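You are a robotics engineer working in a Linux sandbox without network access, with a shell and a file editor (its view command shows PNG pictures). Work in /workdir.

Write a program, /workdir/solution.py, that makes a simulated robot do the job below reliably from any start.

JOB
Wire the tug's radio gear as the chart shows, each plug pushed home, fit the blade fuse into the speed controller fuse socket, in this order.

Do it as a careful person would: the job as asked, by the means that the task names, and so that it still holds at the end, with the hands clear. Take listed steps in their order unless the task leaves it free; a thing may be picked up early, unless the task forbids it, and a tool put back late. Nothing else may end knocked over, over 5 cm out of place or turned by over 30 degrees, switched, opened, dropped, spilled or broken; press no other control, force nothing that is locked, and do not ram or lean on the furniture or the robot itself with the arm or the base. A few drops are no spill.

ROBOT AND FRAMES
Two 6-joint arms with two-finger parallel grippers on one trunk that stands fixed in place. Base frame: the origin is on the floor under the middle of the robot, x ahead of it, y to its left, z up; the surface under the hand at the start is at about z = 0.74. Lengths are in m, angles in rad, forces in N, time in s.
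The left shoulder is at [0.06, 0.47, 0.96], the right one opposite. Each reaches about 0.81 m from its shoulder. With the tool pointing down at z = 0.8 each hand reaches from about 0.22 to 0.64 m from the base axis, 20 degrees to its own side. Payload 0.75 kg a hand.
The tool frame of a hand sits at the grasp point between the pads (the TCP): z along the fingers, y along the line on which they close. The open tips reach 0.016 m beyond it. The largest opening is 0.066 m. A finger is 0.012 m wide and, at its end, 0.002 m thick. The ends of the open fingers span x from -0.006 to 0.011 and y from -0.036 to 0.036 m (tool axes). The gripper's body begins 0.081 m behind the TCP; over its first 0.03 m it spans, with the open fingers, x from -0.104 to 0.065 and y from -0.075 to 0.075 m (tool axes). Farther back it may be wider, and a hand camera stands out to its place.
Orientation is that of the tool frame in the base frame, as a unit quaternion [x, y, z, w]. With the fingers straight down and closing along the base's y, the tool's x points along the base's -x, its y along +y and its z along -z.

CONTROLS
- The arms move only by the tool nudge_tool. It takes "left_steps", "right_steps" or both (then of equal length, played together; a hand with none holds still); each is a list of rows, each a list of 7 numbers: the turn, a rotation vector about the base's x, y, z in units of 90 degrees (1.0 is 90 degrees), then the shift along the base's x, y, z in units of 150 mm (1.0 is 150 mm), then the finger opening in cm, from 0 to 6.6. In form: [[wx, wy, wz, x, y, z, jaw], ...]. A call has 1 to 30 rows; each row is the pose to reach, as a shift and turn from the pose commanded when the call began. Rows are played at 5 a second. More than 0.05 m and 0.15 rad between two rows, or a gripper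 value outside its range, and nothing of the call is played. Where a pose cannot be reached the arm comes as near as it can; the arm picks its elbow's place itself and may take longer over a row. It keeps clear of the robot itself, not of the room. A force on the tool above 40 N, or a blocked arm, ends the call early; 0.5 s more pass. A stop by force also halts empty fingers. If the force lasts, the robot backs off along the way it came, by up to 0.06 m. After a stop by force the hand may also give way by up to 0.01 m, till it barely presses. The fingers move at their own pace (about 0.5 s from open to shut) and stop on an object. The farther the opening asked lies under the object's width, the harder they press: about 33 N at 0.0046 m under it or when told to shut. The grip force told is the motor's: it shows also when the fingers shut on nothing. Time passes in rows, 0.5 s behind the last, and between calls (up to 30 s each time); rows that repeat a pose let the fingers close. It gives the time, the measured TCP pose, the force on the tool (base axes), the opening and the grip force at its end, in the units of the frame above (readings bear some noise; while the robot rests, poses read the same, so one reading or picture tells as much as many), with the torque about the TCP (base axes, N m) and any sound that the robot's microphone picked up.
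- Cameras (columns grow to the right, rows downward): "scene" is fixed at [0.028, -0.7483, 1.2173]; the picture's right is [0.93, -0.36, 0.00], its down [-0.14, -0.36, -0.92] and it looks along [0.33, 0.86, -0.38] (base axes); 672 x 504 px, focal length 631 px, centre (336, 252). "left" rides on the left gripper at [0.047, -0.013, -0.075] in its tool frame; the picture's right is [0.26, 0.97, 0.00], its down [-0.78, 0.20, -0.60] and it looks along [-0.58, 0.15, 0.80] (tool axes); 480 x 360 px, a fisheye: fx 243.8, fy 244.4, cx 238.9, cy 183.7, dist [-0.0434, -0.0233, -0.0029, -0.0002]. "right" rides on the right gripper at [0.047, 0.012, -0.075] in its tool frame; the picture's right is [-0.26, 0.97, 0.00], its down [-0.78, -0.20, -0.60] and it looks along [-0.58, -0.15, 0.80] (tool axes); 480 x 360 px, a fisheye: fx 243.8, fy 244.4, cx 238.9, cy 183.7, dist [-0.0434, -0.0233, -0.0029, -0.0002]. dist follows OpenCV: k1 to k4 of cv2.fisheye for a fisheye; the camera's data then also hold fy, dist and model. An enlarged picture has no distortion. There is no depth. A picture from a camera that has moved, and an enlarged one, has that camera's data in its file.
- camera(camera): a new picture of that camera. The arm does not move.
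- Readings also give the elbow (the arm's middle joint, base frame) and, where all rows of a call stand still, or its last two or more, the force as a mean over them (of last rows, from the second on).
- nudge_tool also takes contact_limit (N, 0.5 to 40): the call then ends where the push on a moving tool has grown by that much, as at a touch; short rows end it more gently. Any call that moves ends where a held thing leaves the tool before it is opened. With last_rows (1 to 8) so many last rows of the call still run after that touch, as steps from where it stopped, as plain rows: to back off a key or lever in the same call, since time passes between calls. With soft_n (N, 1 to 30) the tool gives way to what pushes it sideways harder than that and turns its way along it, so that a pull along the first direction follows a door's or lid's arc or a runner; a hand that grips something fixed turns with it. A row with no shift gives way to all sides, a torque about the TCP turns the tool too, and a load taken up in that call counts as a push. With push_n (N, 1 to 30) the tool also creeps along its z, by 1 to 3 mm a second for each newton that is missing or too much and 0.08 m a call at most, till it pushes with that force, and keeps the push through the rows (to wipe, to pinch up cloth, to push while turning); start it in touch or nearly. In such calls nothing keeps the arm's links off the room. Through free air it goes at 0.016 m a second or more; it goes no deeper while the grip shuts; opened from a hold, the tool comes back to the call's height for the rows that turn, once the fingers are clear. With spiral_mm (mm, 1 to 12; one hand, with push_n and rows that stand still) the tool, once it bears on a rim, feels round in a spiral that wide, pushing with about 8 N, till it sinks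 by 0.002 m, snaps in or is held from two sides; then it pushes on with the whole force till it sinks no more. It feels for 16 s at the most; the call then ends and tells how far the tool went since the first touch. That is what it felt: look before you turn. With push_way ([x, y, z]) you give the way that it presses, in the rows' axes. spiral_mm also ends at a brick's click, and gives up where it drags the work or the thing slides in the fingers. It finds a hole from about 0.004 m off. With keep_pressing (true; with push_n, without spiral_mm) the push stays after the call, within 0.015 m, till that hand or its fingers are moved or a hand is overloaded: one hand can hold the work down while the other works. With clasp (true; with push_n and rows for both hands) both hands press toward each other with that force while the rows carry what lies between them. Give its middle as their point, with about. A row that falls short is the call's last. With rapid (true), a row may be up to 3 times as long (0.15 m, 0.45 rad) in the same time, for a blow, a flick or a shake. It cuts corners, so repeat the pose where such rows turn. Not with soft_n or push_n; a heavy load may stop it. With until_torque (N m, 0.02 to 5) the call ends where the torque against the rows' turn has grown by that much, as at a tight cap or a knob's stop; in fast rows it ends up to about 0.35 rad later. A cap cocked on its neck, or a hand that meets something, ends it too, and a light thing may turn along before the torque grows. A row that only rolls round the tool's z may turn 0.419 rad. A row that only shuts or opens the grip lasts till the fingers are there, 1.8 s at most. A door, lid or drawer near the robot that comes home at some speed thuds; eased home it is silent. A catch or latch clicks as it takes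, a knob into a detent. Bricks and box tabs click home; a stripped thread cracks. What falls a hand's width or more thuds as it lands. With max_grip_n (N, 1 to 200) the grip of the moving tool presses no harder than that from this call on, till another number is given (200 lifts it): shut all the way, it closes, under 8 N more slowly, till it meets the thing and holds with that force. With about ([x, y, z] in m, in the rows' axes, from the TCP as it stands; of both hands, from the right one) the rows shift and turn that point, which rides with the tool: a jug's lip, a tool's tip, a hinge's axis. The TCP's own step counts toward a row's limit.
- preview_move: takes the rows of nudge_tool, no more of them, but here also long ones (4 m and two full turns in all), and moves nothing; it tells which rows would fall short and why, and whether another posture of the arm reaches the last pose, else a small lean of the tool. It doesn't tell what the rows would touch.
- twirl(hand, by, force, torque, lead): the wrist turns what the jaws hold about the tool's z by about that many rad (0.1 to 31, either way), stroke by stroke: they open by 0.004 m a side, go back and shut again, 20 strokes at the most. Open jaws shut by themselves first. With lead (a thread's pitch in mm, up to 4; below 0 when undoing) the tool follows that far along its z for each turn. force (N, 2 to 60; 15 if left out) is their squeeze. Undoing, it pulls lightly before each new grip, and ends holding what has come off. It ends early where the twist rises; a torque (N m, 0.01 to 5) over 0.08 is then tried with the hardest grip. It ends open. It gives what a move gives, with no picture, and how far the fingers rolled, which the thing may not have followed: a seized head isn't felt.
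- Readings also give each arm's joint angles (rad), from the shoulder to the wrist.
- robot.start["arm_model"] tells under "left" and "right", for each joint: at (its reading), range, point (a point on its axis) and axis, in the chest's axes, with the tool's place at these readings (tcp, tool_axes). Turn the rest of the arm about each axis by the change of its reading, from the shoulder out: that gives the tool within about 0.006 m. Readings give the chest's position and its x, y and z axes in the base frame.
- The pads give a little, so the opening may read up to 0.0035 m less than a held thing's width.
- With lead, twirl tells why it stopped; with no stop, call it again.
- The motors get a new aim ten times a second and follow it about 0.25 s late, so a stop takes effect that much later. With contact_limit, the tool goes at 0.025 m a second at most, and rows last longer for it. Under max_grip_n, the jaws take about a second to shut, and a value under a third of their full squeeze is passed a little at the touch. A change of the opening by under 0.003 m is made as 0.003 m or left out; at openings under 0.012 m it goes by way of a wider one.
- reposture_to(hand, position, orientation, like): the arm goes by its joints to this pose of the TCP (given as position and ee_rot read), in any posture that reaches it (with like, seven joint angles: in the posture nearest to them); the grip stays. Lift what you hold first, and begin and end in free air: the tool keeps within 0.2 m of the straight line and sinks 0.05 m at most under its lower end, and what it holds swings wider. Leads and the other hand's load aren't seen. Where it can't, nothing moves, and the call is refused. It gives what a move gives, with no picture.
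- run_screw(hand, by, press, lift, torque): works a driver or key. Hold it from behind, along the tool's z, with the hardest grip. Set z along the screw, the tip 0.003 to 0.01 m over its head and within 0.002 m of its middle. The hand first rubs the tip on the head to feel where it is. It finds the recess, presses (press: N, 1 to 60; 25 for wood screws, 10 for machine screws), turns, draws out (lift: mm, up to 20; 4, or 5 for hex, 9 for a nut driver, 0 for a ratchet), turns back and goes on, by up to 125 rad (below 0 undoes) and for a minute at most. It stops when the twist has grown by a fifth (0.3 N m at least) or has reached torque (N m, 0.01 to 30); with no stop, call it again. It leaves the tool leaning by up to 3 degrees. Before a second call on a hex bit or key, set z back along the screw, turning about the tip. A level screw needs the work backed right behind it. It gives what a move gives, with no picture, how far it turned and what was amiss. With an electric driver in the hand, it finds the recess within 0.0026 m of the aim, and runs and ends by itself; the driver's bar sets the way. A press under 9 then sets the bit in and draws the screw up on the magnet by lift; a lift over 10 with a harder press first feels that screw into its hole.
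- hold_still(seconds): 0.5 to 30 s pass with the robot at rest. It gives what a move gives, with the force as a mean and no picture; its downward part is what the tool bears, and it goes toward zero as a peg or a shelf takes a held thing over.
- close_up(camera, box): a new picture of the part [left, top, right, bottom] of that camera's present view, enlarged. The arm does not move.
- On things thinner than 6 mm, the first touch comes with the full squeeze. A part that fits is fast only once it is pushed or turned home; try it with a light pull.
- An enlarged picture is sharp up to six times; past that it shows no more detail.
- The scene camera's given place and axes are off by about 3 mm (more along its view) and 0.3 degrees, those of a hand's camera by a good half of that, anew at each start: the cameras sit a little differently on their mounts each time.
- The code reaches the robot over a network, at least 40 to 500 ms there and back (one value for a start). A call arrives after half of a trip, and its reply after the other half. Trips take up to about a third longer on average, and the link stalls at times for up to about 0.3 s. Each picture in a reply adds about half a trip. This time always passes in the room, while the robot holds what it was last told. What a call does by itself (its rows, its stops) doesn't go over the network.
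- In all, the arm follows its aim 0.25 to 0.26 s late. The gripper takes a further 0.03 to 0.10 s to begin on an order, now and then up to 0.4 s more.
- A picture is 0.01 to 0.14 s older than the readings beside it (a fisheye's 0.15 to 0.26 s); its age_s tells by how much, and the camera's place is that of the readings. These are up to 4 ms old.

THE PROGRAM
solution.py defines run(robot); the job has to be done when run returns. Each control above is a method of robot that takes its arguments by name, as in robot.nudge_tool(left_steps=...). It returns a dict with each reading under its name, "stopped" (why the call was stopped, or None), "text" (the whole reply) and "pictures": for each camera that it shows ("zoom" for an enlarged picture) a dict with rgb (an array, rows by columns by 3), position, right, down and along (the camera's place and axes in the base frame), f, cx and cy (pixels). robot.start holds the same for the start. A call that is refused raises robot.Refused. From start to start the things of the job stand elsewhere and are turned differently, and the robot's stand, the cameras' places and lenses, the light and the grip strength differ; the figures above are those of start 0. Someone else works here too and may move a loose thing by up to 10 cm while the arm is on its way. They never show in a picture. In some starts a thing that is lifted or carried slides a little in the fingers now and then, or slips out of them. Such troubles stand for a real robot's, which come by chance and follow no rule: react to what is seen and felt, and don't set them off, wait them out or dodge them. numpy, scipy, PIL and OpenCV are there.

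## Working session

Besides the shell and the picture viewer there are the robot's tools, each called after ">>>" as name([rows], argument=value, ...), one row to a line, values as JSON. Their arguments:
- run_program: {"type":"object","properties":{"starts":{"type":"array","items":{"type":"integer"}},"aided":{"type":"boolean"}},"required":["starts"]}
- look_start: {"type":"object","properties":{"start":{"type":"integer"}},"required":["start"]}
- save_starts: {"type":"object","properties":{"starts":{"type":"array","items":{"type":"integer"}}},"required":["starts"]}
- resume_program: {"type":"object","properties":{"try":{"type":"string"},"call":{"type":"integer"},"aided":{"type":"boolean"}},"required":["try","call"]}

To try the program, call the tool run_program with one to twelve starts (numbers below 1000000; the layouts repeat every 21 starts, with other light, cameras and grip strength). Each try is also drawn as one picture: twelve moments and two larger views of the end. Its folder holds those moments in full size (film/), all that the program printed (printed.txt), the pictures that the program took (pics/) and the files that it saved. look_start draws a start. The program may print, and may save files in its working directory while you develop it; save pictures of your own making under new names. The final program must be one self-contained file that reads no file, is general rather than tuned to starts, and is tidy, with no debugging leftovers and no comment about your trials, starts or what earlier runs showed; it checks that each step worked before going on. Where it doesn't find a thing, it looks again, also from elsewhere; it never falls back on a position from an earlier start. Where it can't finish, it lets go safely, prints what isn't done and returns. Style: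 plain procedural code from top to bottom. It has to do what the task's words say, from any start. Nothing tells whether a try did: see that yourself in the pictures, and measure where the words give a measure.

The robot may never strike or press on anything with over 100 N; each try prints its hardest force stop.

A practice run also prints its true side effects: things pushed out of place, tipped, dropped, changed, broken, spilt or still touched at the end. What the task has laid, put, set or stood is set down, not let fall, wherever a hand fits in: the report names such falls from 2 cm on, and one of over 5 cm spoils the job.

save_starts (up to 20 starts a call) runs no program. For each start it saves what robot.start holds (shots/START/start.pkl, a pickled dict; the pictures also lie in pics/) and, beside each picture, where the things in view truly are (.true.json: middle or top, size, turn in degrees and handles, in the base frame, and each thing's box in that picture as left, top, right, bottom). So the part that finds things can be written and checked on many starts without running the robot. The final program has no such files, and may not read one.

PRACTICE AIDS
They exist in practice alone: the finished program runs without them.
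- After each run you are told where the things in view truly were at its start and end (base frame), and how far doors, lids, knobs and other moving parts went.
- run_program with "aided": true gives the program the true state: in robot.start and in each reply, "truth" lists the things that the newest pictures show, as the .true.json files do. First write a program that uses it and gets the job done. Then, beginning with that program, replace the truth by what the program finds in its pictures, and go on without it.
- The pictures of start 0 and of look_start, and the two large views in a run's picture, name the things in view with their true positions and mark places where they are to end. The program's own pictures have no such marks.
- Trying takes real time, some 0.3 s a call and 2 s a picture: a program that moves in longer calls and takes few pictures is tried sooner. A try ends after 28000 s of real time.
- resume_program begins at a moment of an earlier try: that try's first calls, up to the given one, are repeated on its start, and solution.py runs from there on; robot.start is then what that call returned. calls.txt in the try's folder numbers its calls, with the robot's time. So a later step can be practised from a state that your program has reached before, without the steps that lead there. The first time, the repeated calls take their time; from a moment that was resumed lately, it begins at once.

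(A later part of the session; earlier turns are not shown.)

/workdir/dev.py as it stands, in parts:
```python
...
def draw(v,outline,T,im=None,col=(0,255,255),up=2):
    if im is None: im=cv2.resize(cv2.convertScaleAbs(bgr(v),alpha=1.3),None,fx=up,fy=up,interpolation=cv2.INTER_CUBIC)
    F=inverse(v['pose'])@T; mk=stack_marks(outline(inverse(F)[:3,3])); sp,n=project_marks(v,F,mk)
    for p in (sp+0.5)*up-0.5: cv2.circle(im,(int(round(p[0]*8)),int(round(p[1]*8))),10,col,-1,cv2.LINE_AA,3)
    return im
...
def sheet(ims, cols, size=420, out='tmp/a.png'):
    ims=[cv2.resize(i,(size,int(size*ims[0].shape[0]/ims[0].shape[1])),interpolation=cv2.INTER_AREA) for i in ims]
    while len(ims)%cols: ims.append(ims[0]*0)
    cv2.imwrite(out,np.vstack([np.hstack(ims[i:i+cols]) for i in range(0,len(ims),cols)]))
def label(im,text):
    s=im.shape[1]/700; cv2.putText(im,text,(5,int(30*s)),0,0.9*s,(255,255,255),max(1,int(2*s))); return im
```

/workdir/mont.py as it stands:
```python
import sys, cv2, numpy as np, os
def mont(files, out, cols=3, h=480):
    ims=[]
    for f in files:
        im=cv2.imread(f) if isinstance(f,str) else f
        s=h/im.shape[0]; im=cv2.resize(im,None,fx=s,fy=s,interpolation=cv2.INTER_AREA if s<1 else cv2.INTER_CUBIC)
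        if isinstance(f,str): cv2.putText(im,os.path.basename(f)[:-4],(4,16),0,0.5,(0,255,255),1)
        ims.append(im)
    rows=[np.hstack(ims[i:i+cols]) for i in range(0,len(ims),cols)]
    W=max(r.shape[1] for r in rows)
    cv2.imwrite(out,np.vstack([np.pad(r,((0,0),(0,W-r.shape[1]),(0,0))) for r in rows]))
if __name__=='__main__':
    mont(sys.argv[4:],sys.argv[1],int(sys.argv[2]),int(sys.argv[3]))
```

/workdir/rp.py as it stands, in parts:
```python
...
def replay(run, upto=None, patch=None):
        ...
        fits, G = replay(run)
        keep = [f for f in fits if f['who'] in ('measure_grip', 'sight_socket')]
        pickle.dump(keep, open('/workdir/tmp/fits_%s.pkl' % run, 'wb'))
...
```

>>> run_program(starts=[1,3,4,5,8,13,17,18], aided=true)

```text
start 1: the program ran to its end; ended at 1217 s after 779 calls; force stops 1, the hardest at 40 N; side effects: none; picture: runs/029_start1/film.png
truly, at the start (base frame, m): red lead middle [0.418, 0.146, 0.743]; red plug middle [0.369, 0.267, 0.747], turned -160.0 degrees; red plug middle [0.472, 0.026, 0.747], turned 22.0 degrees; yellow lead middle [0.232, 0.087, 0.743]; yellow plug middle [0.214, 0.268, 0.747], turned -1.0 degrees; yellow plug middle [0.251, -0.094, 0.747], turned 2.0 degrees; blue lead middle [0.44, 0.073, 0.744]; blue plug middle [0.395, 0.216, 0.746], turned 26.0 degrees; blue plug middle [0.466, -0.073, 0.746], turned -172.0 degrees; green lead middle [0.428, 0.17, 0.745]; green plug middle [0.439, 0.348, 0.746], turned -3.0 degrees; green plug middle [0.415, -0.009, 0.746], turned 177.0 degrees; blade fuse middle [0.313, 0.34, 0.744], turned -58.0 degrees; propeller nozzle middle [0.315, -0.31, 0.758], turned -90.0 degrees; new propeller middle [0.455, -0.3, 0.757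], turned -90.0 degrees
truly, at the end (base frame, m): red lead middle [0.437, 0.258, 0.762]; red plug middle [0.501, 0.28, 0.781], turned 103.0 degrees; red plug middle [0.5, 0.212, 0.782], turned 97.0 degrees; yellow lead middle [0.425, 0.275, 0.762]; yellow plug middle [0.501, 0.345, 0.782], turned 90.0 degrees; yellow plug middle [0.501, 0.168, 0.782], turned 92.0 degrees; blue lead middle [0.435, 0.08, 0.776]; blue plug middle [0.503, 0.123, 0.782], turned -89.0 degrees; blue plug middle [0.502, -0.003, 0.782], turned -91.0 degrees; green lead middle [0.418, -0.048, 0.773]; green plug middle [0.503, 0.042, 0.782], turned 95.0 degrees; green plug middle [0.503, -0.135, 0.782], turned 88.0 degrees; blade fuse middle [0.555, 0.135, 0.815], turned 90.0 degrees; propeller nozzle middle [0.315, -0.31, 0.758], turned -90.0 degrees
seated 9

start 3: the program ran to its end; ended at 1295 s after 788 calls; force stops 2, the hardest at 40 N; side effects: none; picture: runs/029_start3/film.png
truly, at the start (base frame, m): red lead middle [0.385, 0.035, 0.743]; red plug middle [0.384, 0.166, 0.747], turned -2.0 degrees; red plug middle [0.386, -0.097, 0.747], turned -19.0 degrees; yellow lead middle [0.329, -0.068, 0.743]; yellow plug middle [0.271, 0.102, 0.747], turned 14.0 degrees; yellow plug middle [0.385, -0.239, 0.747], turned -166.0 degrees; blue lead middle [0.448, -0.123, 0.743]; blue plug middle [0.426, 0.025, 0.746], turned -171.0 degrees; blue plug middle [0.468, -0.27, 0.746], turned 8.0 degrees; green lead middle [0.338, -0.114, 0.744]; green plug middle [0.34, 0.065, 0.746], turned 7.0 degrees; green plug middle [0.344, -0.293, 0.746], turned -175.0 degrees; blade fuse middle [0.481, 0.084, 0.744], turned 2.0 degrees; propeller nozzle middle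 [0.315, -0.41, 0.758], turned -90.0 degrees
truly, at the end (base frame, m): red lead middle [0.428, 0.15, 0.768]; red plug middle [0.5, 0.18, 0.781], turned -108.0 degrees; red plug middle [0.5, 0.113, 0.782], turned 87.0 degrees; yellow lead middle [0.478, 0.113, 0.788]; yellow plug middle [0.5, 0.245, 0.783], turned 91.0 degrees; yellow plug middle [0.499, 0.063, 0.782], turned 102.0 degrees; blue lead middle [0.425, -0.037, 0.769]; blue plug middle [0.503, 0.023, 0.781], turned 90.0 degrees; blue plug middle [0.503, -0.103, 0.782], turned 89.0 degrees; green lead middle [0.469, -0.094, 0.784]; green plug middle [0.502, -0.057, 0.782], turned -92.0 degrees; green plug middle [0.502, -0.233, 0.782], turned -96.0 degrees; blade fuse middle [0.481, 0.084, 0.744], turned 2.0 degrees
seated 7

start 4: the program ran to its end; ended at 859 s after 596 calls; force stops 1, the hardest at 40 N; side effects: none; picture: runs/029_start4/film.png
truly, at the start (base frame, m): red lead middle [0.364, 0.108, 0.743]; red plug middle [0.371, 0.24, 0.747], turned -6.0 degrees; red plug middle [0.357, -0.023, 0.747], turned -23.0 degrees; yellow lead middle [0.251, 0.1, 0.743]; yellow plug middle [0.267, 0.281, 0.747], turned -12.0 degrees; yellow plug middle [0.235, -0.081, 0.747], turned -9.0 degrees; blue lead middle [0.459, -0.06, 0.743]; blue plug middle [0.47, 0.088, 0.746], turned 176.0 degrees; blue plug middle [0.445, -0.209, 0.746], turned -5.0 degrees; green lead middle [0.413, 0.044, 0.743]; green plug middle [0.432, 0.222, 0.746], turned -7.0 degrees; green plug middle [0.395, -0.134, 0.746], turned 175.0 degrees; blade fuse middle [0.473, -0.015, 0.744], turned 65.0 degrees; propeller nozzle middle [0.315, -0.41, 0.758], turned -90.0 degrees; new propeller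 middle [0.455, -0.4, 0.757], turned -90.0 degrees
truly, at the end (base frame, m): red lead middle [0.427, 0.149, 0.773]; red plug middle [0.5, 0.18, 0.782], turned 87.0 degrees; red plug middle [0.5, 0.113, 0.782], turned 89.0 degrees; yellow lead middle [0.414, 0.158, 0.763]; yellow plug middle [0.5, 0.245, 0.782], turned 91.0 degrees; yellow plug middle [0.5, 0.067, 0.782], turned 95.0 degrees; blue lead middle [0.426, -0.035, 0.769]; blue plug middle [0.503, 0.023, 0.782], turned 90.0 degrees; blue plug middle [0.503, -0.103, 0.782], turned 90.0 degrees; green lead middle [0.466, -0.17, 0.767]; green plug middle [0.503, -0.234, 0.782], turned 89.0 degrees; green plug middle [0.503, -0.058, 0.782], turned 90.0 degrees; blade fuse middle [0.539, 0.332, 0.744], turned -91.0 degrees
seated 8

start 5: the program ran to its end; ended at 1015 s after 714 calls; force stops 0; side effects: none; picture: runs/029_start5/film.png
truly, at the start (base frame, m): red lead middle [0.418, -0.023, 0.744]; red plug middle [0.334, 0.078, 0.747], turned 48.0 degrees; red plug middle [0.476, -0.14, 0.747], turned -160.0 degrees; yellow lead middle [0.327, 0.19, 0.744]; yellow plug middle [0.367, 0.367, 0.747], turned 175.0 degrees; yellow plug middle [0.265, 0.019, 0.747], turned -21.0 degrees; blue lead middle [0.395, 0.047, 0.743]; blue plug middle [0.404, 0.196, 0.746], turned 177.0 degrees; blue plug middle [0.384, -0.101, 0.746], turned -4.0 degrees; green lead middle [0.298, 0.15, 0.743]; green plug middle [0.262, 0.325, 0.746], turned 11.0 degrees; green plug middle [0.333, -0.025, 0.746], turned -169.0 degrees; blade fuse middle [0.323, 0.246, 0.744], turned -97.0 degrees; propeller nozzle middle [0.315, -0.36, 0.758], turned -90.0 degrees; new propeller middle [0.455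, -0.35, 0.757], turned -90.0 degrees; wiring chart middle [0.747, 0.108, 0.873], turned -89.0 degrees
truly, at the end (base frame, m): red lead middle [0.427, 0.195, 0.774]; red plug middle [0.5, 0.23, 0.782], turned -89.0 degrees; red plug middle [0.5, 0.163, 0.783], turned -88.0 degrees; yellow lead middle [0.415, 0.212, 0.771]; yellow plug middle [0.501, 0.295, 0.782], turned 90.0 degrees; yellow plug middle [0.501, 0.118, 0.782], turned 92.0 degrees; blue lead middle [0.426, 0.015, 0.768]; blue plug middle [0.503, 0.073, 0.782], turned 90.0 degrees; blue plug middle [0.503, -0.053, 0.782], turned 90.0 degrees; green lead middle [0.418, -0.09, 0.763]; green plug middle [0.503, -0.008, 0.782], turned -88.0 degrees; green plug middle [0.503, -0.185, 0.782], turned -90.0 degrees; blade fuse middle [0.555, 0.085, 0.815], turned 90.0 degrees; propeller nozzle middle [0.315, -0.36, 0.758], turned -90.0 degrees
seated 9

start 8: the program ran to its end; ended at 1003 s after 683 calls; force stops 0; side effects: none; picture: runs/029_start8/film.png
truly, at the start (base frame, m): red lead middle [0.383, -0.09, 0.743]; red plug middle [0.363, 0.038, 0.747], turned -175.0 degrees; red plug middle [0.412, -0.217, 0.747], turned 7.0 degrees; yellow lead middle [0.23, -0.163, 0.743]; yellow plug middle [0.234, 0.018, 0.747], turned -8.0 degrees; yellow plug middle [0.226, -0.345, 0.747], turned -5.0 degrees; blue lead middle [0.438, -0.185, 0.743]; blue plug middle [0.434, -0.036, 0.746], turned -178.0 degrees; blue plug middle [0.44, -0.334, 0.746], turned 1.0 degrees; green lead middle [0.39, -0.026, 0.744]; green plug middle [0.403, 0.151, 0.746], turned -169.0 degrees; green plug middle [0.355, -0.202, 0.746], turned -7.0 degrees; blade fuse middle [0.263, 0.15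, 0.744], turned 66.0 degrees; new propeller middle [0.455, -0.5, 0.757], turned -90.0 degrees; propeller nozzle middle [0.315, -0.51, 0.758], turned -90.0 degrees; wiring chart middle [0.731, -0.128, 0.873], turned -89.0 degrees
truly, at the end (base frame, m): red lead middle [0.432, 0.028, 0.778]; red plug middle [0.5, 0.079, 0.782], turned -86.0 degrees; red plug middle [0.5, 0.012, 0.782], turned 96.0 degrees; yellow lead middle [0.414, 0.056, 0.761]; yellow plug middle [0.501, 0.145, 0.782], turned 90.0 degrees; yellow plug middle [0.501, -0.033, 0.782], turned -86.0 degrees; blue lead middle [0.431, -0.131, 0.762]; blue plug middle [0.503, -0.077, 0.782], turned -90.0 degrees; blue plug middle [0.503, -0.203, 0.782], turned 86.0 degrees; green lead middle [0.478, -0.261, 0.768]; green plug middle [0.503, -0.158, 0.782], turned -91.0 degrees; green plug middle [0.503, -0.335, 0.782], turned -91.0 degrees; blade fuse middle [0.555, -0.065, 0.815], turned 90.0 degrees
seated 9

start 13: the program ran to its end; ended at 853 s after 581 calls; force stops 2, the hardest at 40 N; side effects: none; picture: runs/029_start13/film.png
truly, at the start (base frame, m): red lead middle [0.375, 0.05, 0.743]; red plug middle [0.375, 0.181, 0.747], turned -3.0 degrees; red plug middle [0.375, -0.082, 0.747], turned -20.0 degrees; yellow lead middle [0.235, -0.043, 0.743]; yellow plug middle [0.215, 0.138, 0.747], turned -1.0 degrees; yellow plug middle [0.256, -0.223, 0.747], turned 3.0 degrees; blue lead middle [0.47, -0.073, 0.743]; blue plug middle [0.475, 0.076, 0.746], turned 178.0 degrees; blue plug middle [0.464, -0.221, 0.746], turned -3.0 degrees; green lead middle [0.27, 0.046, 0.743]; green plug middle [0.243, 0.223, 0.746], turned 8.0 degrees; green plug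 middle [0.297, -0.131, 0.746], turned -171.0 degrees; blade fuse middle [0.4, 0.111, 0.744], turned -2.0 degrees; new propeller middle [0.455, -0.4, 0.757], turned -90.0 degrees; propeller nozzle middle [0.315, -0.41, 0.758], turned -90.0 degrees; wiring chart middle [0.731, 0.038, 0.873], turned -91.0 degrees
truly, at the end (base frame, m): red lead middle [0.427, 0.148, 0.772]; red plug middle [0.501, 0.18, 0.782], turned 87.0 degrees; red plug middle [0.501, 0.112, 0.782], turned 91.0 degrees; yellow lead middle [0.443, 0.182, 0.766]; yellow plug middle [0.5, 0.244, 0.782], turned 85.0 degrees; yellow plug middle [0.5, 0.068, 0.783], turned 92.0 degrees; blue lead middle [0.426, -0.035, 0.768]; blue plug middle [0.503, 0.023, 0.782], turned 90.0 degrees; blue plug middle [0.503, -0.103, 0.782], turned 90.0 degrees; green lead middle [0.416, -0.141, 0.766]; green plug middle [0.503, -0.058, 0.782], turned -90.0 degrees; green plug middle [0.503, -0.235, 0.782], turned -92.0 degrees; blade fuse middle [0.555, 0.035, 0.815], turned 90.0 degrees
seated 9

start 17: the program ran to its end; ended at 5007 s after 3495 calls; force stops 0; side effects: none; picture: runs/029_start17/film.png
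truly, at the start (base frame, m): red lead middle [0.376, 0.037, 0.743]; red plug middle [0.409, 0.165, 0.747], turned -18.0 degrees; red plug middle [0.342, -0.09, 0.747], turned -32.0 degrees; yellow lead middle [0.307, -0.039, 0.743]; yellow plug middle [0.257, 0.135, 0.747], turned 14.0 degrees; yellow plug middle [0.355, -0.214, 0.747], turned -32.0 degrees; blue lead middle [0.389, -0.162, 0.743]; blue plug middle [0.398, -0.013, 0.746], turned 177.0 degrees; blue plug middle [0.378, -0.31, 0.746], turned -4.0 degrees; green lead middle [0.318, -0.137, 0.744]; green plug middle [0.317, 0.041, 0.746], turned -1.0 degrees; green plug middle [0.324, -0.316, 0.746], turned -178.0 degrees; blade fuse middle [0.351, 0.142, 0.744], turned -48.0 degrees; propeller nozzle middle [0.315, -0.51, 0.758], turned -90.0 degrees; new propeller middle [0.455, -0.5, 0.757], turned -90.0 degrees
truly, at the end (base frame, m): red lead middle [0.427, 0.051, 0.774]; red plug middle [0.501, 0.08, 0.782], turned -74.0 degrees; red plug middle [0.501, 0.013, 0.783], turned -95.0 degrees; yellow lead middle [0.419, 0.046, 0.766]; yellow plug middle [0.5, 0.145, 0.783], turned -88.0 degrees; yellow plug middle [0.501, -0.032, 0.783], turned -107.0 degrees; blue lead middle [0.426, -0.135, 0.769]; blue plug middle [0.503, -0.077, 0.782], turned 89.0 degrees; blue plug middle [0.503, -0.203, 0.782], turned 89.0 degrees; green lead middle [0.416, -0.239, 0.767]; green plug middle [0.503, -0.158, 0.782], turned 75.0 degrees; green plug middle [0.503, -0.335, 0.782], turned -90.0 degrees; blade fuse middle [0.286, -0.181, 0.744], turned -2.0 degrees; speed controller fuse socket middle [0.555, -0.065, 0.802], turned 90.0 degrees
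seated 8

start 18: the program ran to its end; ended at 776 s after 567 calls; force stops 0; side effects: none; picture: runs/029_start18/film.png
truly, at the start (base frame, m): red lead middle [0.316, 0.046, 0.746]; red plug middle [0.365, 0.164, 0.748], turned 170.0 degrees; red plug middle [0.217, -0.03, 0.747], turned -66.0 degrees; yellow lead middle [0.315, 0.101, 0.743]; yellow plug middle [0.362, 0.277, 0.747], turned 166.0 degrees; yellow plug middle [0.258, -0.071, 0.747], turned -23.0 degrees; blue lead middle [0.399, -0.042, 0.743]; blue plug middle [0.411, 0.107, 0.746], turned -13.0 degrees; blue plug middle [0.386, -0.19, 0.746], turned -11.0 degrees; green lead middle [0.336, -0.125, 0.743]; green plug middle [0.281, 0.045, 0.747], turned 17.0 degrees; green plug middle [0.392, -0.295, 0.746], turned -161.0 degrees; blade fuse middle [0.465, 0.113, 0.744], turned -145.0 degrees; propeller nozzle middle [0.315, -0.41, 0.758], turned -90.0 degrees; new propeller middle [0.455, -0.4, 0.757], turned -90.0 degrees
truly, at the end (base frame, m): red lead middle [0.427, 0.148, 0.772]; red plug middle [0.501, 0.18, 0.782], turned 93.0 degrees; red plug middle [0.5, 0.113, 0.782], turned 91.0 degrees; yellow lead middle [0.414, 0.16, 0.761]; yellow plug middle [0.501, 0.245, 0.782], turned -92.0 degrees; yellow plug middle [0.501, 0.068, 0.782], turned 82.0 degrees; blue lead middle [0.426, -0.035, 0.768]; blue plug middle [0.503, 0.023, 0.782], turned 91.0 degrees; blue plug middle [0.503, -0.103, 0.782], turned -90.0 degrees; green lead middle [0.416, -0.141, 0.766]; green plug middle [0.503, -0.058, 0.782], turned 87.0 degrees; green plug middle [0.503, -0.235, 0.782], turned -85.0 degrees; blade fuse middle [0.555, 0.035, 0.815], turned 90.0 degrees
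seated 9
```

```bash
cd /workdir; cat > ev <<'E'
#!/bin/bash
# short event list of a run
grep -v "land \|  push \|held \|  socket \|truth-est\|^\[[0-9]*\]     \[" /workdir/runs/$1/notes.txt | grep -v "SURVEY\|again\|down \|shut \|fuses\|ENTER\|heard: snap'\]$\|calib .* True\|grip .* lean 0.0\|RESULT .* True\|inspect .* -\?0\.[0-9] \(0\.[5-9]\|1\)" | cut -c1-${2:-110}
E
./ev 029_start3; echo; ./ev 029_start4; echo; ./ev 029_start17 | head -50
```

```text
[18] MOVE left red [-0.131   0.1666] battery OUT -2.1 
[72] MOVE left red [-0.1619 -0.0016] BATT -4.3 
[123] MOVE right blue [-0.047  -0.2679] CH2 0.4078 
[171]    <171> stopped in row 2 (right hand): the force on the tool passed its limit at 40 N (the readings are
[172] RESULT blue CH2 False
[217]    <217> stopped in row 2 (right hand): the force on the tool passed its limit at 40 N (the readings are
[218] RESULT blue CH2 False
[259] MOVE left blue [-0.0954  0.0538] SIGNAL -8.1 
[318] MOVE right green [-0.1733 -0.2901] servo IN 1.1 
[374] MOVE right yellow [-0.1293 -0.2402] MOTOR -0.2497 
[431] MOVE right green [-0.182   0.0367] CH1 -4.7 
[488] MOVE left yellow [-0.221   0.0065] motor IN 5.9 
[520]    <520> stopped in row 6 (left hand): the arm was blocked; the commanded pose is now the measured one [
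[520] LOST 0.0134
[533] inspect motor IN 3.0 0.0
[535] MOVE left yellow [-0.1878  0.0564] motor IN 5.3 
[539] NOT TAKEN gone
[544] inspect motor IN 3.0 0.0
[546] MOVE left cable [-0.1271  0.0712] [-0.21   0.115] -4.4 
[551] NOT TAKEN gone
[557] MOVE left cable [-0.1289  0.064 ] [-0.21   0.115] -4.4 
[574] MOVE left cable [-0.169  0.108] [-0.21  0.04] -4.2 
[594] MOVE left cable [-0.1832  0.0401] [-0.21   0.115] -4.0 
[598] NOT TAKEN gone
[603] MOVE left yellow [-0.2413  0.0335] motor IN 7.4 
[607] grip 1.7 pitch 20 inset 6.0 open 0.027 lean -10.0
[674] inspect battery OUT 1.0 0.9
[675] inspect BATT 0.4 0.48
[679] inspect MOTOR 1.7 0.25
[685] inspect MOTOR 2.2 0.22
[690] inspect MOTOR 2.1 0.31
[695] inspect MOTOR 2.3 0.32
[702] MOVE right yellow [-0.0673 -0.4138] [-0.11   0.065] 4.3 
[704] NOT TAKEN gone
[735] MOVE left cable [-0.0302  0.0621] [-0.135  0.24 ] 2.7 
[788] SEATED 7 {'motor IN': 'yellow', 'battery OUT': 'red', 'BATT': 'red', 'CH2': 'blue', 'SIGNAL': 'blue', 's
real 1684 s

[18] MOVE left orange [-0.0356 -0.0173] [0.015 0.34 ] -6.3 
[40] MOVE right blue [-0.0694 -0.2068] CH2 -2.5 
[87] MOVE left red [-0.1428  0.2403] battery OUT -2.1 
[131] MOVE left blue [-0.0748  0.071 ] SIGNAL -8.1 
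[177]    <177> stopped in row 2 (left hand): the force on the tool passed its limit at 40 N (the readings are 
[178] RESULT blue SIGNAL False
[228] RESULT blue SIGNAL False
[268] MOVE left red [-0.1767  0.0055] BATT -4.8 
[316] MOVE left yellow [-0.2473  0.2815] motor IN 1.6 
[362] MOVE left cable [-0.1016  0.0967] [-0.185  0.04 ] 1.8 
[380] MOVE left cable [-0.1646  0.1005] [-0.235 -0.035] 0.549 
[398] MOVE left yellow [-0.2641  0.0088] MOTOR -4.2 
[454] MOVE right green [-0.0501 -0.2386] CH1 0.5544 
[501] MOVE right green [-0.2409  0.0063] servo IN -3.8 
[596] SEATED 8 {'servo IN': 'green', 'CH2': 'blue', 'battery OUT': 'red', 'SIGNAL': 'blue', 'BATT': 'red', 'mo
real 996 s

[20] MOVE right orange [-0.1656  0.2377] [ 0.015 -0.36 ] -5.3 
[22] grip 5.1 pitch 26 inset 3.0 open 0.041 lean 12.0
[40] MOVE left red [-0.1049  0.2649] battery OUT -2.1 
[98] MOVE left red [-0.1745  0.0083] BATT -3.5 
[145] MOVE right blue [-0.117  0.085] SIGNAL -2.1 
[198] MOVE right blue [-0.1632 -0.175 ] CH2 -7.9 
[246] inspect CH2 -1.4 0.99
[248] MOVE right green [-0.1893 -0.2133] servo IN 1.2 
[297] MOVE right yellow [-0.1478 -0.1119] MOTOR -0.7275 
[352] MOVE right green [-0.1991  0.0292] CH1 -4.7 
[402] MOVE left yellow [-0.248  0.229] motor IN -3.9 
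[405] grip 0.7815 pitch 12 inset 2.0 open 0.027 lean 10.0
[470] MOVE right orange [ 0.0219 -0.363 ] [-0.135 -0.26 ] -9.3 
[488] MOVE right orange [-0.1331 -0.2585] fuse -11.6 
[532] RESULT orange fuse False
[555] RESULT orange fuse False
[578] RESULT orange fuse False
[591] inspect fuse 3.0 0.0
[593] MOVE right orange [-0.1814 -0.2107] fuse -11.8 
[630] RESULT orange fuse False
[655] RESULT orange fuse False
[678] RESULT orange fuse False
[690] inspect fuse 3.0 0.0
[692] MOVE right orange [-0.2038 -0.2624] fuse -11.6 
[729] RESULT orange fuse False
[754] RESULT orange fuse False
[785] RESULT orange fuse False
[797] inspect fuse 3.0 0.0
[799] MOVE right orange [-0.2048 -0.1837] fuse -11.9 
[847] RESULT orange fuse False
[870] RESULT orange fuse False
[892] RESULT orange fuse False
[904] inspect fuse 3.0 0.0
[906] MOVE right orange [-0.2039 -0.1104] fuse -11.6 
[946] RESULT orange fuse False
[970] RESULT orange fuse False
[997] RESULT orange fuse False
[1009] inspect fuse 3.0 0.0
[1011] MOVE right orange [-0.2052 -0.1859] fuse -11.8 
[1048] RESULT orange fuse False
[1073] RESULT orange fuse False
[1100] RESULT orange fuse False
[1112] inspect fuse 3.0 0.0
[1114] MOVE right orange [-0.2033 -0.1104] fuse -11.7 
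[1151] RESULT orange fuse False
[1178] RESULT orange fuse False
[1210] RESULT orange fuse False
[1222] inspect fuse 3.0 0.0
[1224] MOVE right orange [-0.202  -0.1872] fuse -11.7 
[1260] RESULT orange fuse False
```

```bash
cd /workdir; sed -n '/^\[488\] MOVE/,/^\[580\]/p' runs/029_start17/notes.txt | grep -v land | cut -c1-110 | head -75; grep "RESULT orange" -A1 runs/029_start17/notes.txt | grep truth | cut -c1-110 | sed -n '4,30p'
```

```text
[488] MOVE right orange [-0.1331 -0.2585] fuse -11.6 
[491] calib right True
[491]     [-0.5835 -0.9071  0.3423] [-0.5146  0.0925 -0.7406]
[494] again [-0.6  7.3 -1.9] [-0.2  2.5  1.5] 0.0044 0.9634
[494] grip 0.6001 pitch 37 inset 10.0 open 0.041 lean 0.0
[496] again [ 1.5 -1.6  0.8] [ 0.2105 -0.3231  0.0136] 0.0051 1.0
[499] down [-0.8 -0.2 -1.2]
[500] shut 0.0279
[506]   held [ 0.0884 -0.7233  0.1202] [ 0.6 -0.  -1.5] 0.9146
[507]   socket [-0.6187 -0.1753 -0.8132] 0.8824
[507]     truth-est [-0.8  2.7 -1.2] at [ 41.  38. 105.] tilt 2 est 0.9
[513]   held [ 0.1033 -0.0625 -0.0307] [ 0.1356 -0.0719 -0.0464] 0.939
[514]   socket [0.0825 0.5245 0.0107] 0.3529
[514]     truth-est [-0.6  2.6 -1.1] at [38. 37. 90.] tilt 1 est 0.4
[518]   held [ 0.0108 -0.057   0.0066] [ 0.0627 -0.0799 -0.0441] 0.9146
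[519]   socket [-0.1091  0.1953 -0.2438] 0.8529
[519]     truth-est [-1.2  2.8 -1.2] at [39. 38. 93.] tilt 1 est 0.2
[520] ENTER orange fuse roll -127.3 pitch 36.2
[522]   push 0 0.0 [-13.2  -0.6  -0.3] [-2. -4.  3.]
[523]   push 1.2 0.0 [-13.3  -0.5  -0.2] [-1. -3.  4.]
[524]   push 2.5 0.0 [-13.2  -0.3  -0.1] [2. 5. 6.]
[525]   push 3.8 0.0 [-13.1  -0.3  -0.1] [2. 6. 9.]
[526]   push 5.0 0.0 [-13.2  -0.3  -0. ] [-2. -4.  9.]
[527]   push 6.2 0.0 [-13.2  -0.2   0.1] [ 0. -1. 12.]
[528]   push 7.5 0.0 [-13.1  -0.2   0. ] [ 4.  8. 15.]
[529]   push 8.8 0.0 [-13.1  -0.1   0. ] [-2. -2. 15.]
[530]   push 10.0 0.0 [-13.   -0.1   0.1] [ 6.  9. 16.]
[531]   push 11.2 0.0 [-13.   -0.    0.1] [ 4.  6. 18.]
[532] RESULT orange fuse False
[532]     truth-est [-0.8  2.8 -0.5] at [39. 38. 87.] tilt 0 est 1.1
[534]   held [ 0.0318  0.1226 -0.0385] [-0.1929  0.0919  0.0171] 0.939
[535]   socket [0.2229 0.0434 0.1043] 0.8676
[535]     truth-est [-1.3  2.7 -0.6] at [ 38.  38. 106.] tilt 1 est 0.2
[541]   held [ 0.0033  0.0889 -0.0246] [-0.0209 -0.047  -0.0043] 0.9268
[542]   socket [-0.0653  0.0753 -0.2354] 0.8529
[542]     truth-est [-1.4  3.2 -1.7] at [39. 38. 93.] tilt 1 est 0.2
[543] ENTER orange fuse roll -127.3 pitch 36.4
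[545]   push 0 0.0 [-13.3  -0.3  -0.2] [ 5.  8. -5.]
[546]   push 1.2 0.0 [-13.3  -0.1  -0.2] [4. 6. 5.]
[547]   push 2.5 0.0 [-13.4  -0.1  -0.3] [2. 4. 6.]
[548]   push 3.8 0.0 [-13.3  -0.1  -0.4] [-1.  3.  7.]
[549]   push 5.0 0.0 [-13.4  -0.   -0.2] [-2. -3. 10.]
[550]   push 6.2 0.0 [-13.3   0.1  -0.3] [ 0. -1. 10.]
[551]   push 7.5 0.0 [-13.2  -0.   -0.4] [ 0.  3. 15.]
[552]   push 8.8 0.0 [-13.3   0.1  -0.4] [ 1.  3. 13.]
[553]   push 10.0 0.0 [-13.2   0.1  -0.4] [ 6.  8. 16.]
[554]   push 11.2 0.0 [-13.3   0.1  -0.2] [ 7. 10. 18.]
[555] RESULT orange fuse False
[555]     truth-est [-1.2  2.9 -0.7] at [38. 38. 87.] tilt 0 est 1.0
[557]   held [ 0.0118 -0.0667 -0.0052] [ 0.0204 -0.0093  0.0208] 0.9634
[558]   socket [ 0.1245 -0.1     0.1155] 0.8676
[558]     truth-est [-1.3  2.3 -1.1] at [ 39.  38. 106.] tilt 1 est 0.2
[560]   held [-0.0203  0.0968  0.0112] [-0.0669 -0.0325 -0.0723] 0.939
[561]   socket [ 0.4214  0.3873 -0.0298] 0.6912
[561]     truth-est [-0.1  2.9 -1.3] at [39. 37. 92.] tilt 1 est 0.1
[566] ENTER orange fuse roll -127.3 pitch 36.4
[568]   push 0 0.0 [-13.4  -0.2  -0.3] [-7. -6.  5.]
[569]   push 1.2 0.0 [-13.5   0.   -0.1] [-6. -8.  6.]
[570]   push 2.5 0.0 [-13.4   0.   -0.2] [-2. -3.  8.]
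[571]   push 3.8 0.0 [-13.4   0.1  -0.2] [-4. -5. 10.]
[572]   push 5.0 0.0 [-13.4   0.1  -0.2] [ 8. 10.  7.]
[573]   push 6.2 0.0 [-13.4   0.1  -0.2] [ 1.  2. 13.]
[574]   push 7.5 0.0 [-13.3   0.1  -0.3] [-3. -3. 15.]
[575]   push 8.8 0.0 [-13.2   0.1  -0.4] [ 2.  5. 16.]
[576]   push 10.0 0.0 [-13.3   0.2  -0.3] [ 1.  2. 17.]
[577]   push 11.2 0.0 [-13.3   0.2  -0.3] [ 2.  4. 20.]
[578] RESULT orange fuse False
[578]     truth-est [-0.2  2.9 -0.9] at [41. 38. 87.] tilt 0 est 1.1
[630]     truth-est [-0.4  2.8 -1. ] at [40. 38. 87.] tilt 0 est 1.0
[655]     truth-est [-0.5  3.  -1.5] at [39. 38. 87.] tilt 0 est 0.8
[678]     truth-est [-0.2  3.  -3.5] at [41. 38. 86.] tilt 0 est 0.7
[729]     truth-est [-1.   3.3 -1.6] at [40. 38. 87.] tilt 0 est 1.0
[754]     truth-est [ 0.1  3.5 -3.4] at [39. 39. 87.] tilt 0 est 0.9
[785]     truth-est [-0.1  3.3 -4. ] at [41. 38. 87.] tilt 0 est 1.0
[847]     truth-est [-0.5  2.2 -0.4] at [40. 37. 87.] tilt 1 est 1.4
[870]     truth-est [-0.7  2.5 -2.1] at [39. 37. 86.] tilt 0 est 1.1
[892]     truth-est [-0.9  3.1 -0.9] at [40. 38. 87.] tilt 0 est 0.9
[946]     truth-est [-0.6  3.1 -1.6] at [40. 38. 87.] tilt 0 est 0.8
[970]     truth-est [-0.5  3.8 -3.3] at [39. 39. 87.] tilt 0 est 0.8
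[997]     truth-est [-0.   4.2 -4.5] at [41. 40. 87.] tilt 0 est 1.0
[1048]     truth-est [-0.6  2.9 -1.7] at [40. 38. 87.] tilt 1 est 1.3
[1073]     truth-est [ 0.   3.1 -2.2] at [39. 38. 87.] tilt 0 est 0.9
[1100]     truth-est [-0.5  2.9 -4. ] at [41. 38. 87.] tilt 0 est 0.7
[1151]     truth-est [-0.9  2.4 -1.6] at [39. 37. 86.] tilt 0 est 1.2
[1178]     truth-est [-0.2  3.  -3.8] at [39. 38. 87.] tilt 0 est 0.9
[1210]     truth-est [-0.   3.9 -3.4] at [41. 39. 87.] tilt 0 est 1.1
[1260]     truth-est [-0.6  2.6 -0.9] at [40. 37. 87.] tilt 1 est 1.4
[1284]     truth-est [-0.4  2.4 -0.6] at [39. 37. 87.] tilt 0 est 1.0
[1305]     truth-est [-1.5  2.  -0.5] at [40. 37. 87.] tilt 0 est 0.9
[1364]     truth-est [-1.3  2.2 -0.2] at [39. 37. 87.] tilt 0 est 0.7
[1383]     truth-est [-0.5  3.2 -1.1] at [39. 38. 86.] tilt 0 est 0.9
[1406]     truth-est [-0.6  2.8 -2.1] at [41. 38. 87.] tilt 0 est 0.6
[1469]     truth-est [-0.6  3.3 -2. ] at [40. 38. 87.] tilt 0 est 0.9
[1493]     truth-est [-0.2  3.2 -4.3] at [39. 38. 86.] tilt 0 est 1.0
[1531]     truth-est [-0.1  3.5 -5.2] at [41. 38. 86.] tilt 0 est 0.9
```

```bash
cd /workdir; cat > t18.py <<'E'
from dev import *
import rp
fits,G=rp.replay('029_start17',upto=545)
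ims=[]
for f in fits:
    if f['n']>=506 and f['who'] in('measure_grip','sight_socket'):
        ims.append(label(draw(f['view'],fuse_outline if f['who']=='measure_grip' else label_outline,f['pose']),'%d %.2f'%(f['n'],f['seen'])))
        print(f['n'],f['view']['pose'][:3,3],f['pose'][:3,3], [t for t in f['truth'] if t['name']=='blade fuse'])
sheet(ims[:6],3,640)
E
./py t18.py | cut -c1-250| head -8; grep -A1 calib runs/029_start17/notes.txt | head -12
```

```text
[7] calib left True
[7]     [-0.2 -5.   2. ] [-0.5208  0.0928 -0.7368]
--
[13] calib right True
[13]     [-1.2  0.   0.2] [-0.5163  0.1001 -0.7383]
--
[491] calib right True
[491]     [-0.5835 -0.9071  0.3423] [-0.5146  0.0925 -0.7406]
--
[596] calib right True
[596]     [-0.3692 -0.9567  0.4056] [-0.5146  0.0932 -0.7404]
--Traceback (most recent call last):
  File "/workdir/t18.py", line 3, in <module>
    fits,G=rp.replay('029_start17',upto=545)
           ~~~~~~~~~^^^^^^^^^^^^^^^^^^^^^^^^
  File "/workdir/rp.py", line 23, in replay
    try: G['main'](G['Rec'](R()))
         ~~~~~~~~~^^^^^^^^^^^^^^^
  File "<string>", line 1582, in main
  File "<string>", line 1566, in do_job
  File "<string>", line 1509, in carry_out
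  File "<string>", line 1315, in take_hold
  File "<string>", line 1321, in let_go
  File "<string>", line 647, in move_through
  File "<string>", line 629, in follow
  File "<string>", line 609, in play
  File "<string>", line 1603, in call
AssertionError: (506, 'nudge_tool', 'close_up')
```

View /workdir/tmp/a.png

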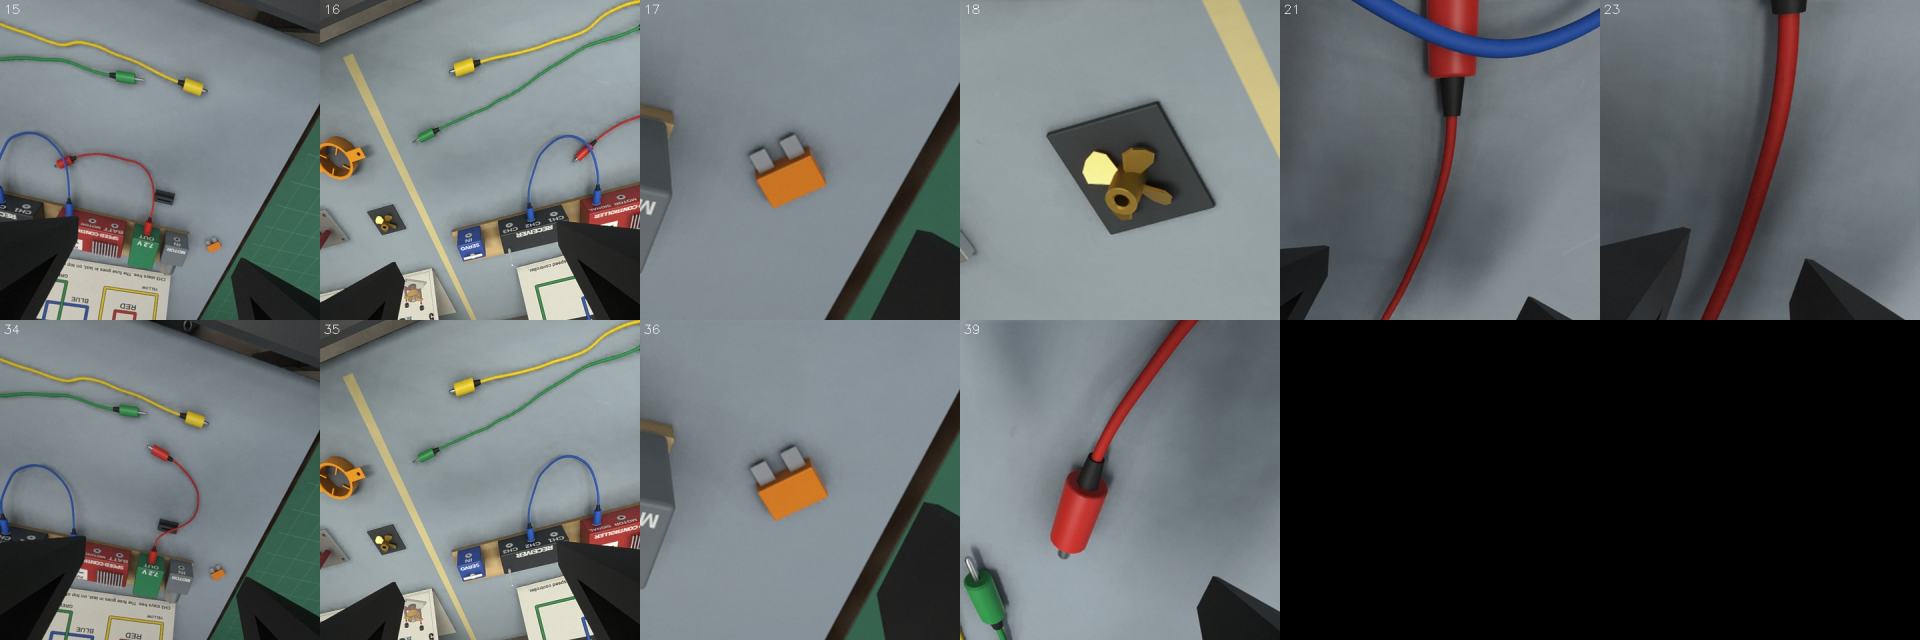

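```bash
cd /workdir; ls; wc -l src/*.py; cat mk; cat ev; cat xlog.py; cat x7.py
```

```text
build.sh
dev.py
ev
geo1.py
geo2.py
geo3.py
geo4.py
geo5.py
last
mk
mont.py
old
pics
py
rp.py
runs
shots
solution.py
src
start0
sub.py
t1.py
t10.py
t11.py
t12.py
t13.py
t14.py
t15.py
t16.py
t17.py
t18.py
t2.py
t3.py
t4.py
t5.py
t6.py
t7.py
t8.py
t9.py
tmp
x1.py
x10.py
x11.py
x12.py
x2.py
x3.py
x4.py
x5.py
x6.py
x7.py
x8.py
x9.py
xcommon.py
xcont.py
xlib.py
xlog.py
xres.py
  117 src/a_base.py
  146 src/b_board.py
  116 src/b_outline.py
  124 src/b_parts.py
  163 src/c_arm.py
  237 src/d_sight.py
  244 src/e_plan.py
  439 src/f_work.py
 1586 total
#!/bin/bash
cd /workdir; cat xcommon.py "$@" > tmp/x.py; ./build.sh tmp/x.py
#!/bin/bash
# short event list of a run
grep -v "land \|  push \|held \|  socket \|truth-est\|^\[[0-9]*\]     \[" /workdir/runs/$1/notes.txt | grep -v "SURVEY\|again\|down \|shut \|fuses\|ENTER\|heard: snap'\]$\|calib .* True\|grip .* lean 0.0\|RESULT .* True\|inspect .* -\?0\.[0-9] \(0\.[5-9]\|1\)" | cut -c1-${2:-110}


import pickle, time, sys, traceback
LOG = []
REPLAY = globals().get('REPLAY')
class Rec:
    def __init__(s, robot):
        s._r = robot; s.start = robot.start; s.Refused = getattr(robot, 'Refused', Exception); s.old = []
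        if REPLAY:
            s.old = pickle.load(open('/workdir/runs/%s/log.pkl' % REPLAY[0], 'rb'))[:REPLAY[1] + 1]; s.start = s.old[0]
        LOG.append(dict(s.start, name='start', kw={}, n=0))
    def __getattr__(s, name):
        def call(**kw):
            if len(LOG) < len(s.old):
                r = s.old[len(LOG)]; assert r['name'] == name, (len(LOG), name, r['name'])
                if len(LOG) == len(s.old) - 1: NOTES.clear()
            else:
                r = getattr(s._r, name)(**kw)
            LOG.append(dict(r, name=name, kw=kw, n=len(LOG)))
            if 'left_position' in r:
                extra = [l for l in r['text'].split('\n') if not l.startswith(('stops so far', 'stopped in', 'left_', 'right_', 'time_s', 'chest', 'left joints', 'right joints'))]
                if extra or r['stopped']: note('   <%d> %s %s' % (len(LOG) - 1, r['stopped'], extra))
            return r
        return call
NOTES = []
def note(*a):
    NOTES.append('[%d] ' % (len(LOG) - 1) + ' '.join(str(np.round(x, 4 if np.abs(x).max() < 1 else 1)) if isinstance(x, (np.ndarray, float)) else str(x) for x in a))
def state(**k): pass
def probe(arm, view, kind, grip):
    truth = LOG[-1].get('truth')
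    if not truth: return
    name = 'blade fuse' if kind == 'orange' else kind + ' plug'
    yo = round(-arm['frame'][1, 3] / 0.05) * 0.05
    P = true_tool(arm) @ inverse(grip)
    c = place(P, X * (0.006 if kind == 'orange' else (LEADS[kind]['pin'] - 0.01) / 2)) + [0.515, yo, 0.74]
    t = min([t for t in truth if t['name'] == name], key=lambda t: np.linalg.norm(c - t['centre']), default=None)
    if t: note('    truth-est', np.round((t['centre'] - c) / MM, 1), 'at', np.round((np.array(t['centre']) - [0.515, yo, 0.74]) / MM, 1), 'tilt', t.get('tilt'), 'est', round(90 + np.arcsin(P[2, 0]) / DEG, 1))
np.set_printoptions(precision=4, suppress=True, linewidth=200)
def run(robot):
    t = time.time()
    try:
        main(Rec(robot))
    except Exception:
        NOTES.append(traceback.format_exc()); print(traceback.format_exc()[-400:])
    NOTES.append('real %.0f s' % (time.time() - t))
    open('notes.txt', 'w').write('\n'.join(NOTES) + '\n')
    pickle.dump(LOG, open('log.pkl', 'wb'))
```

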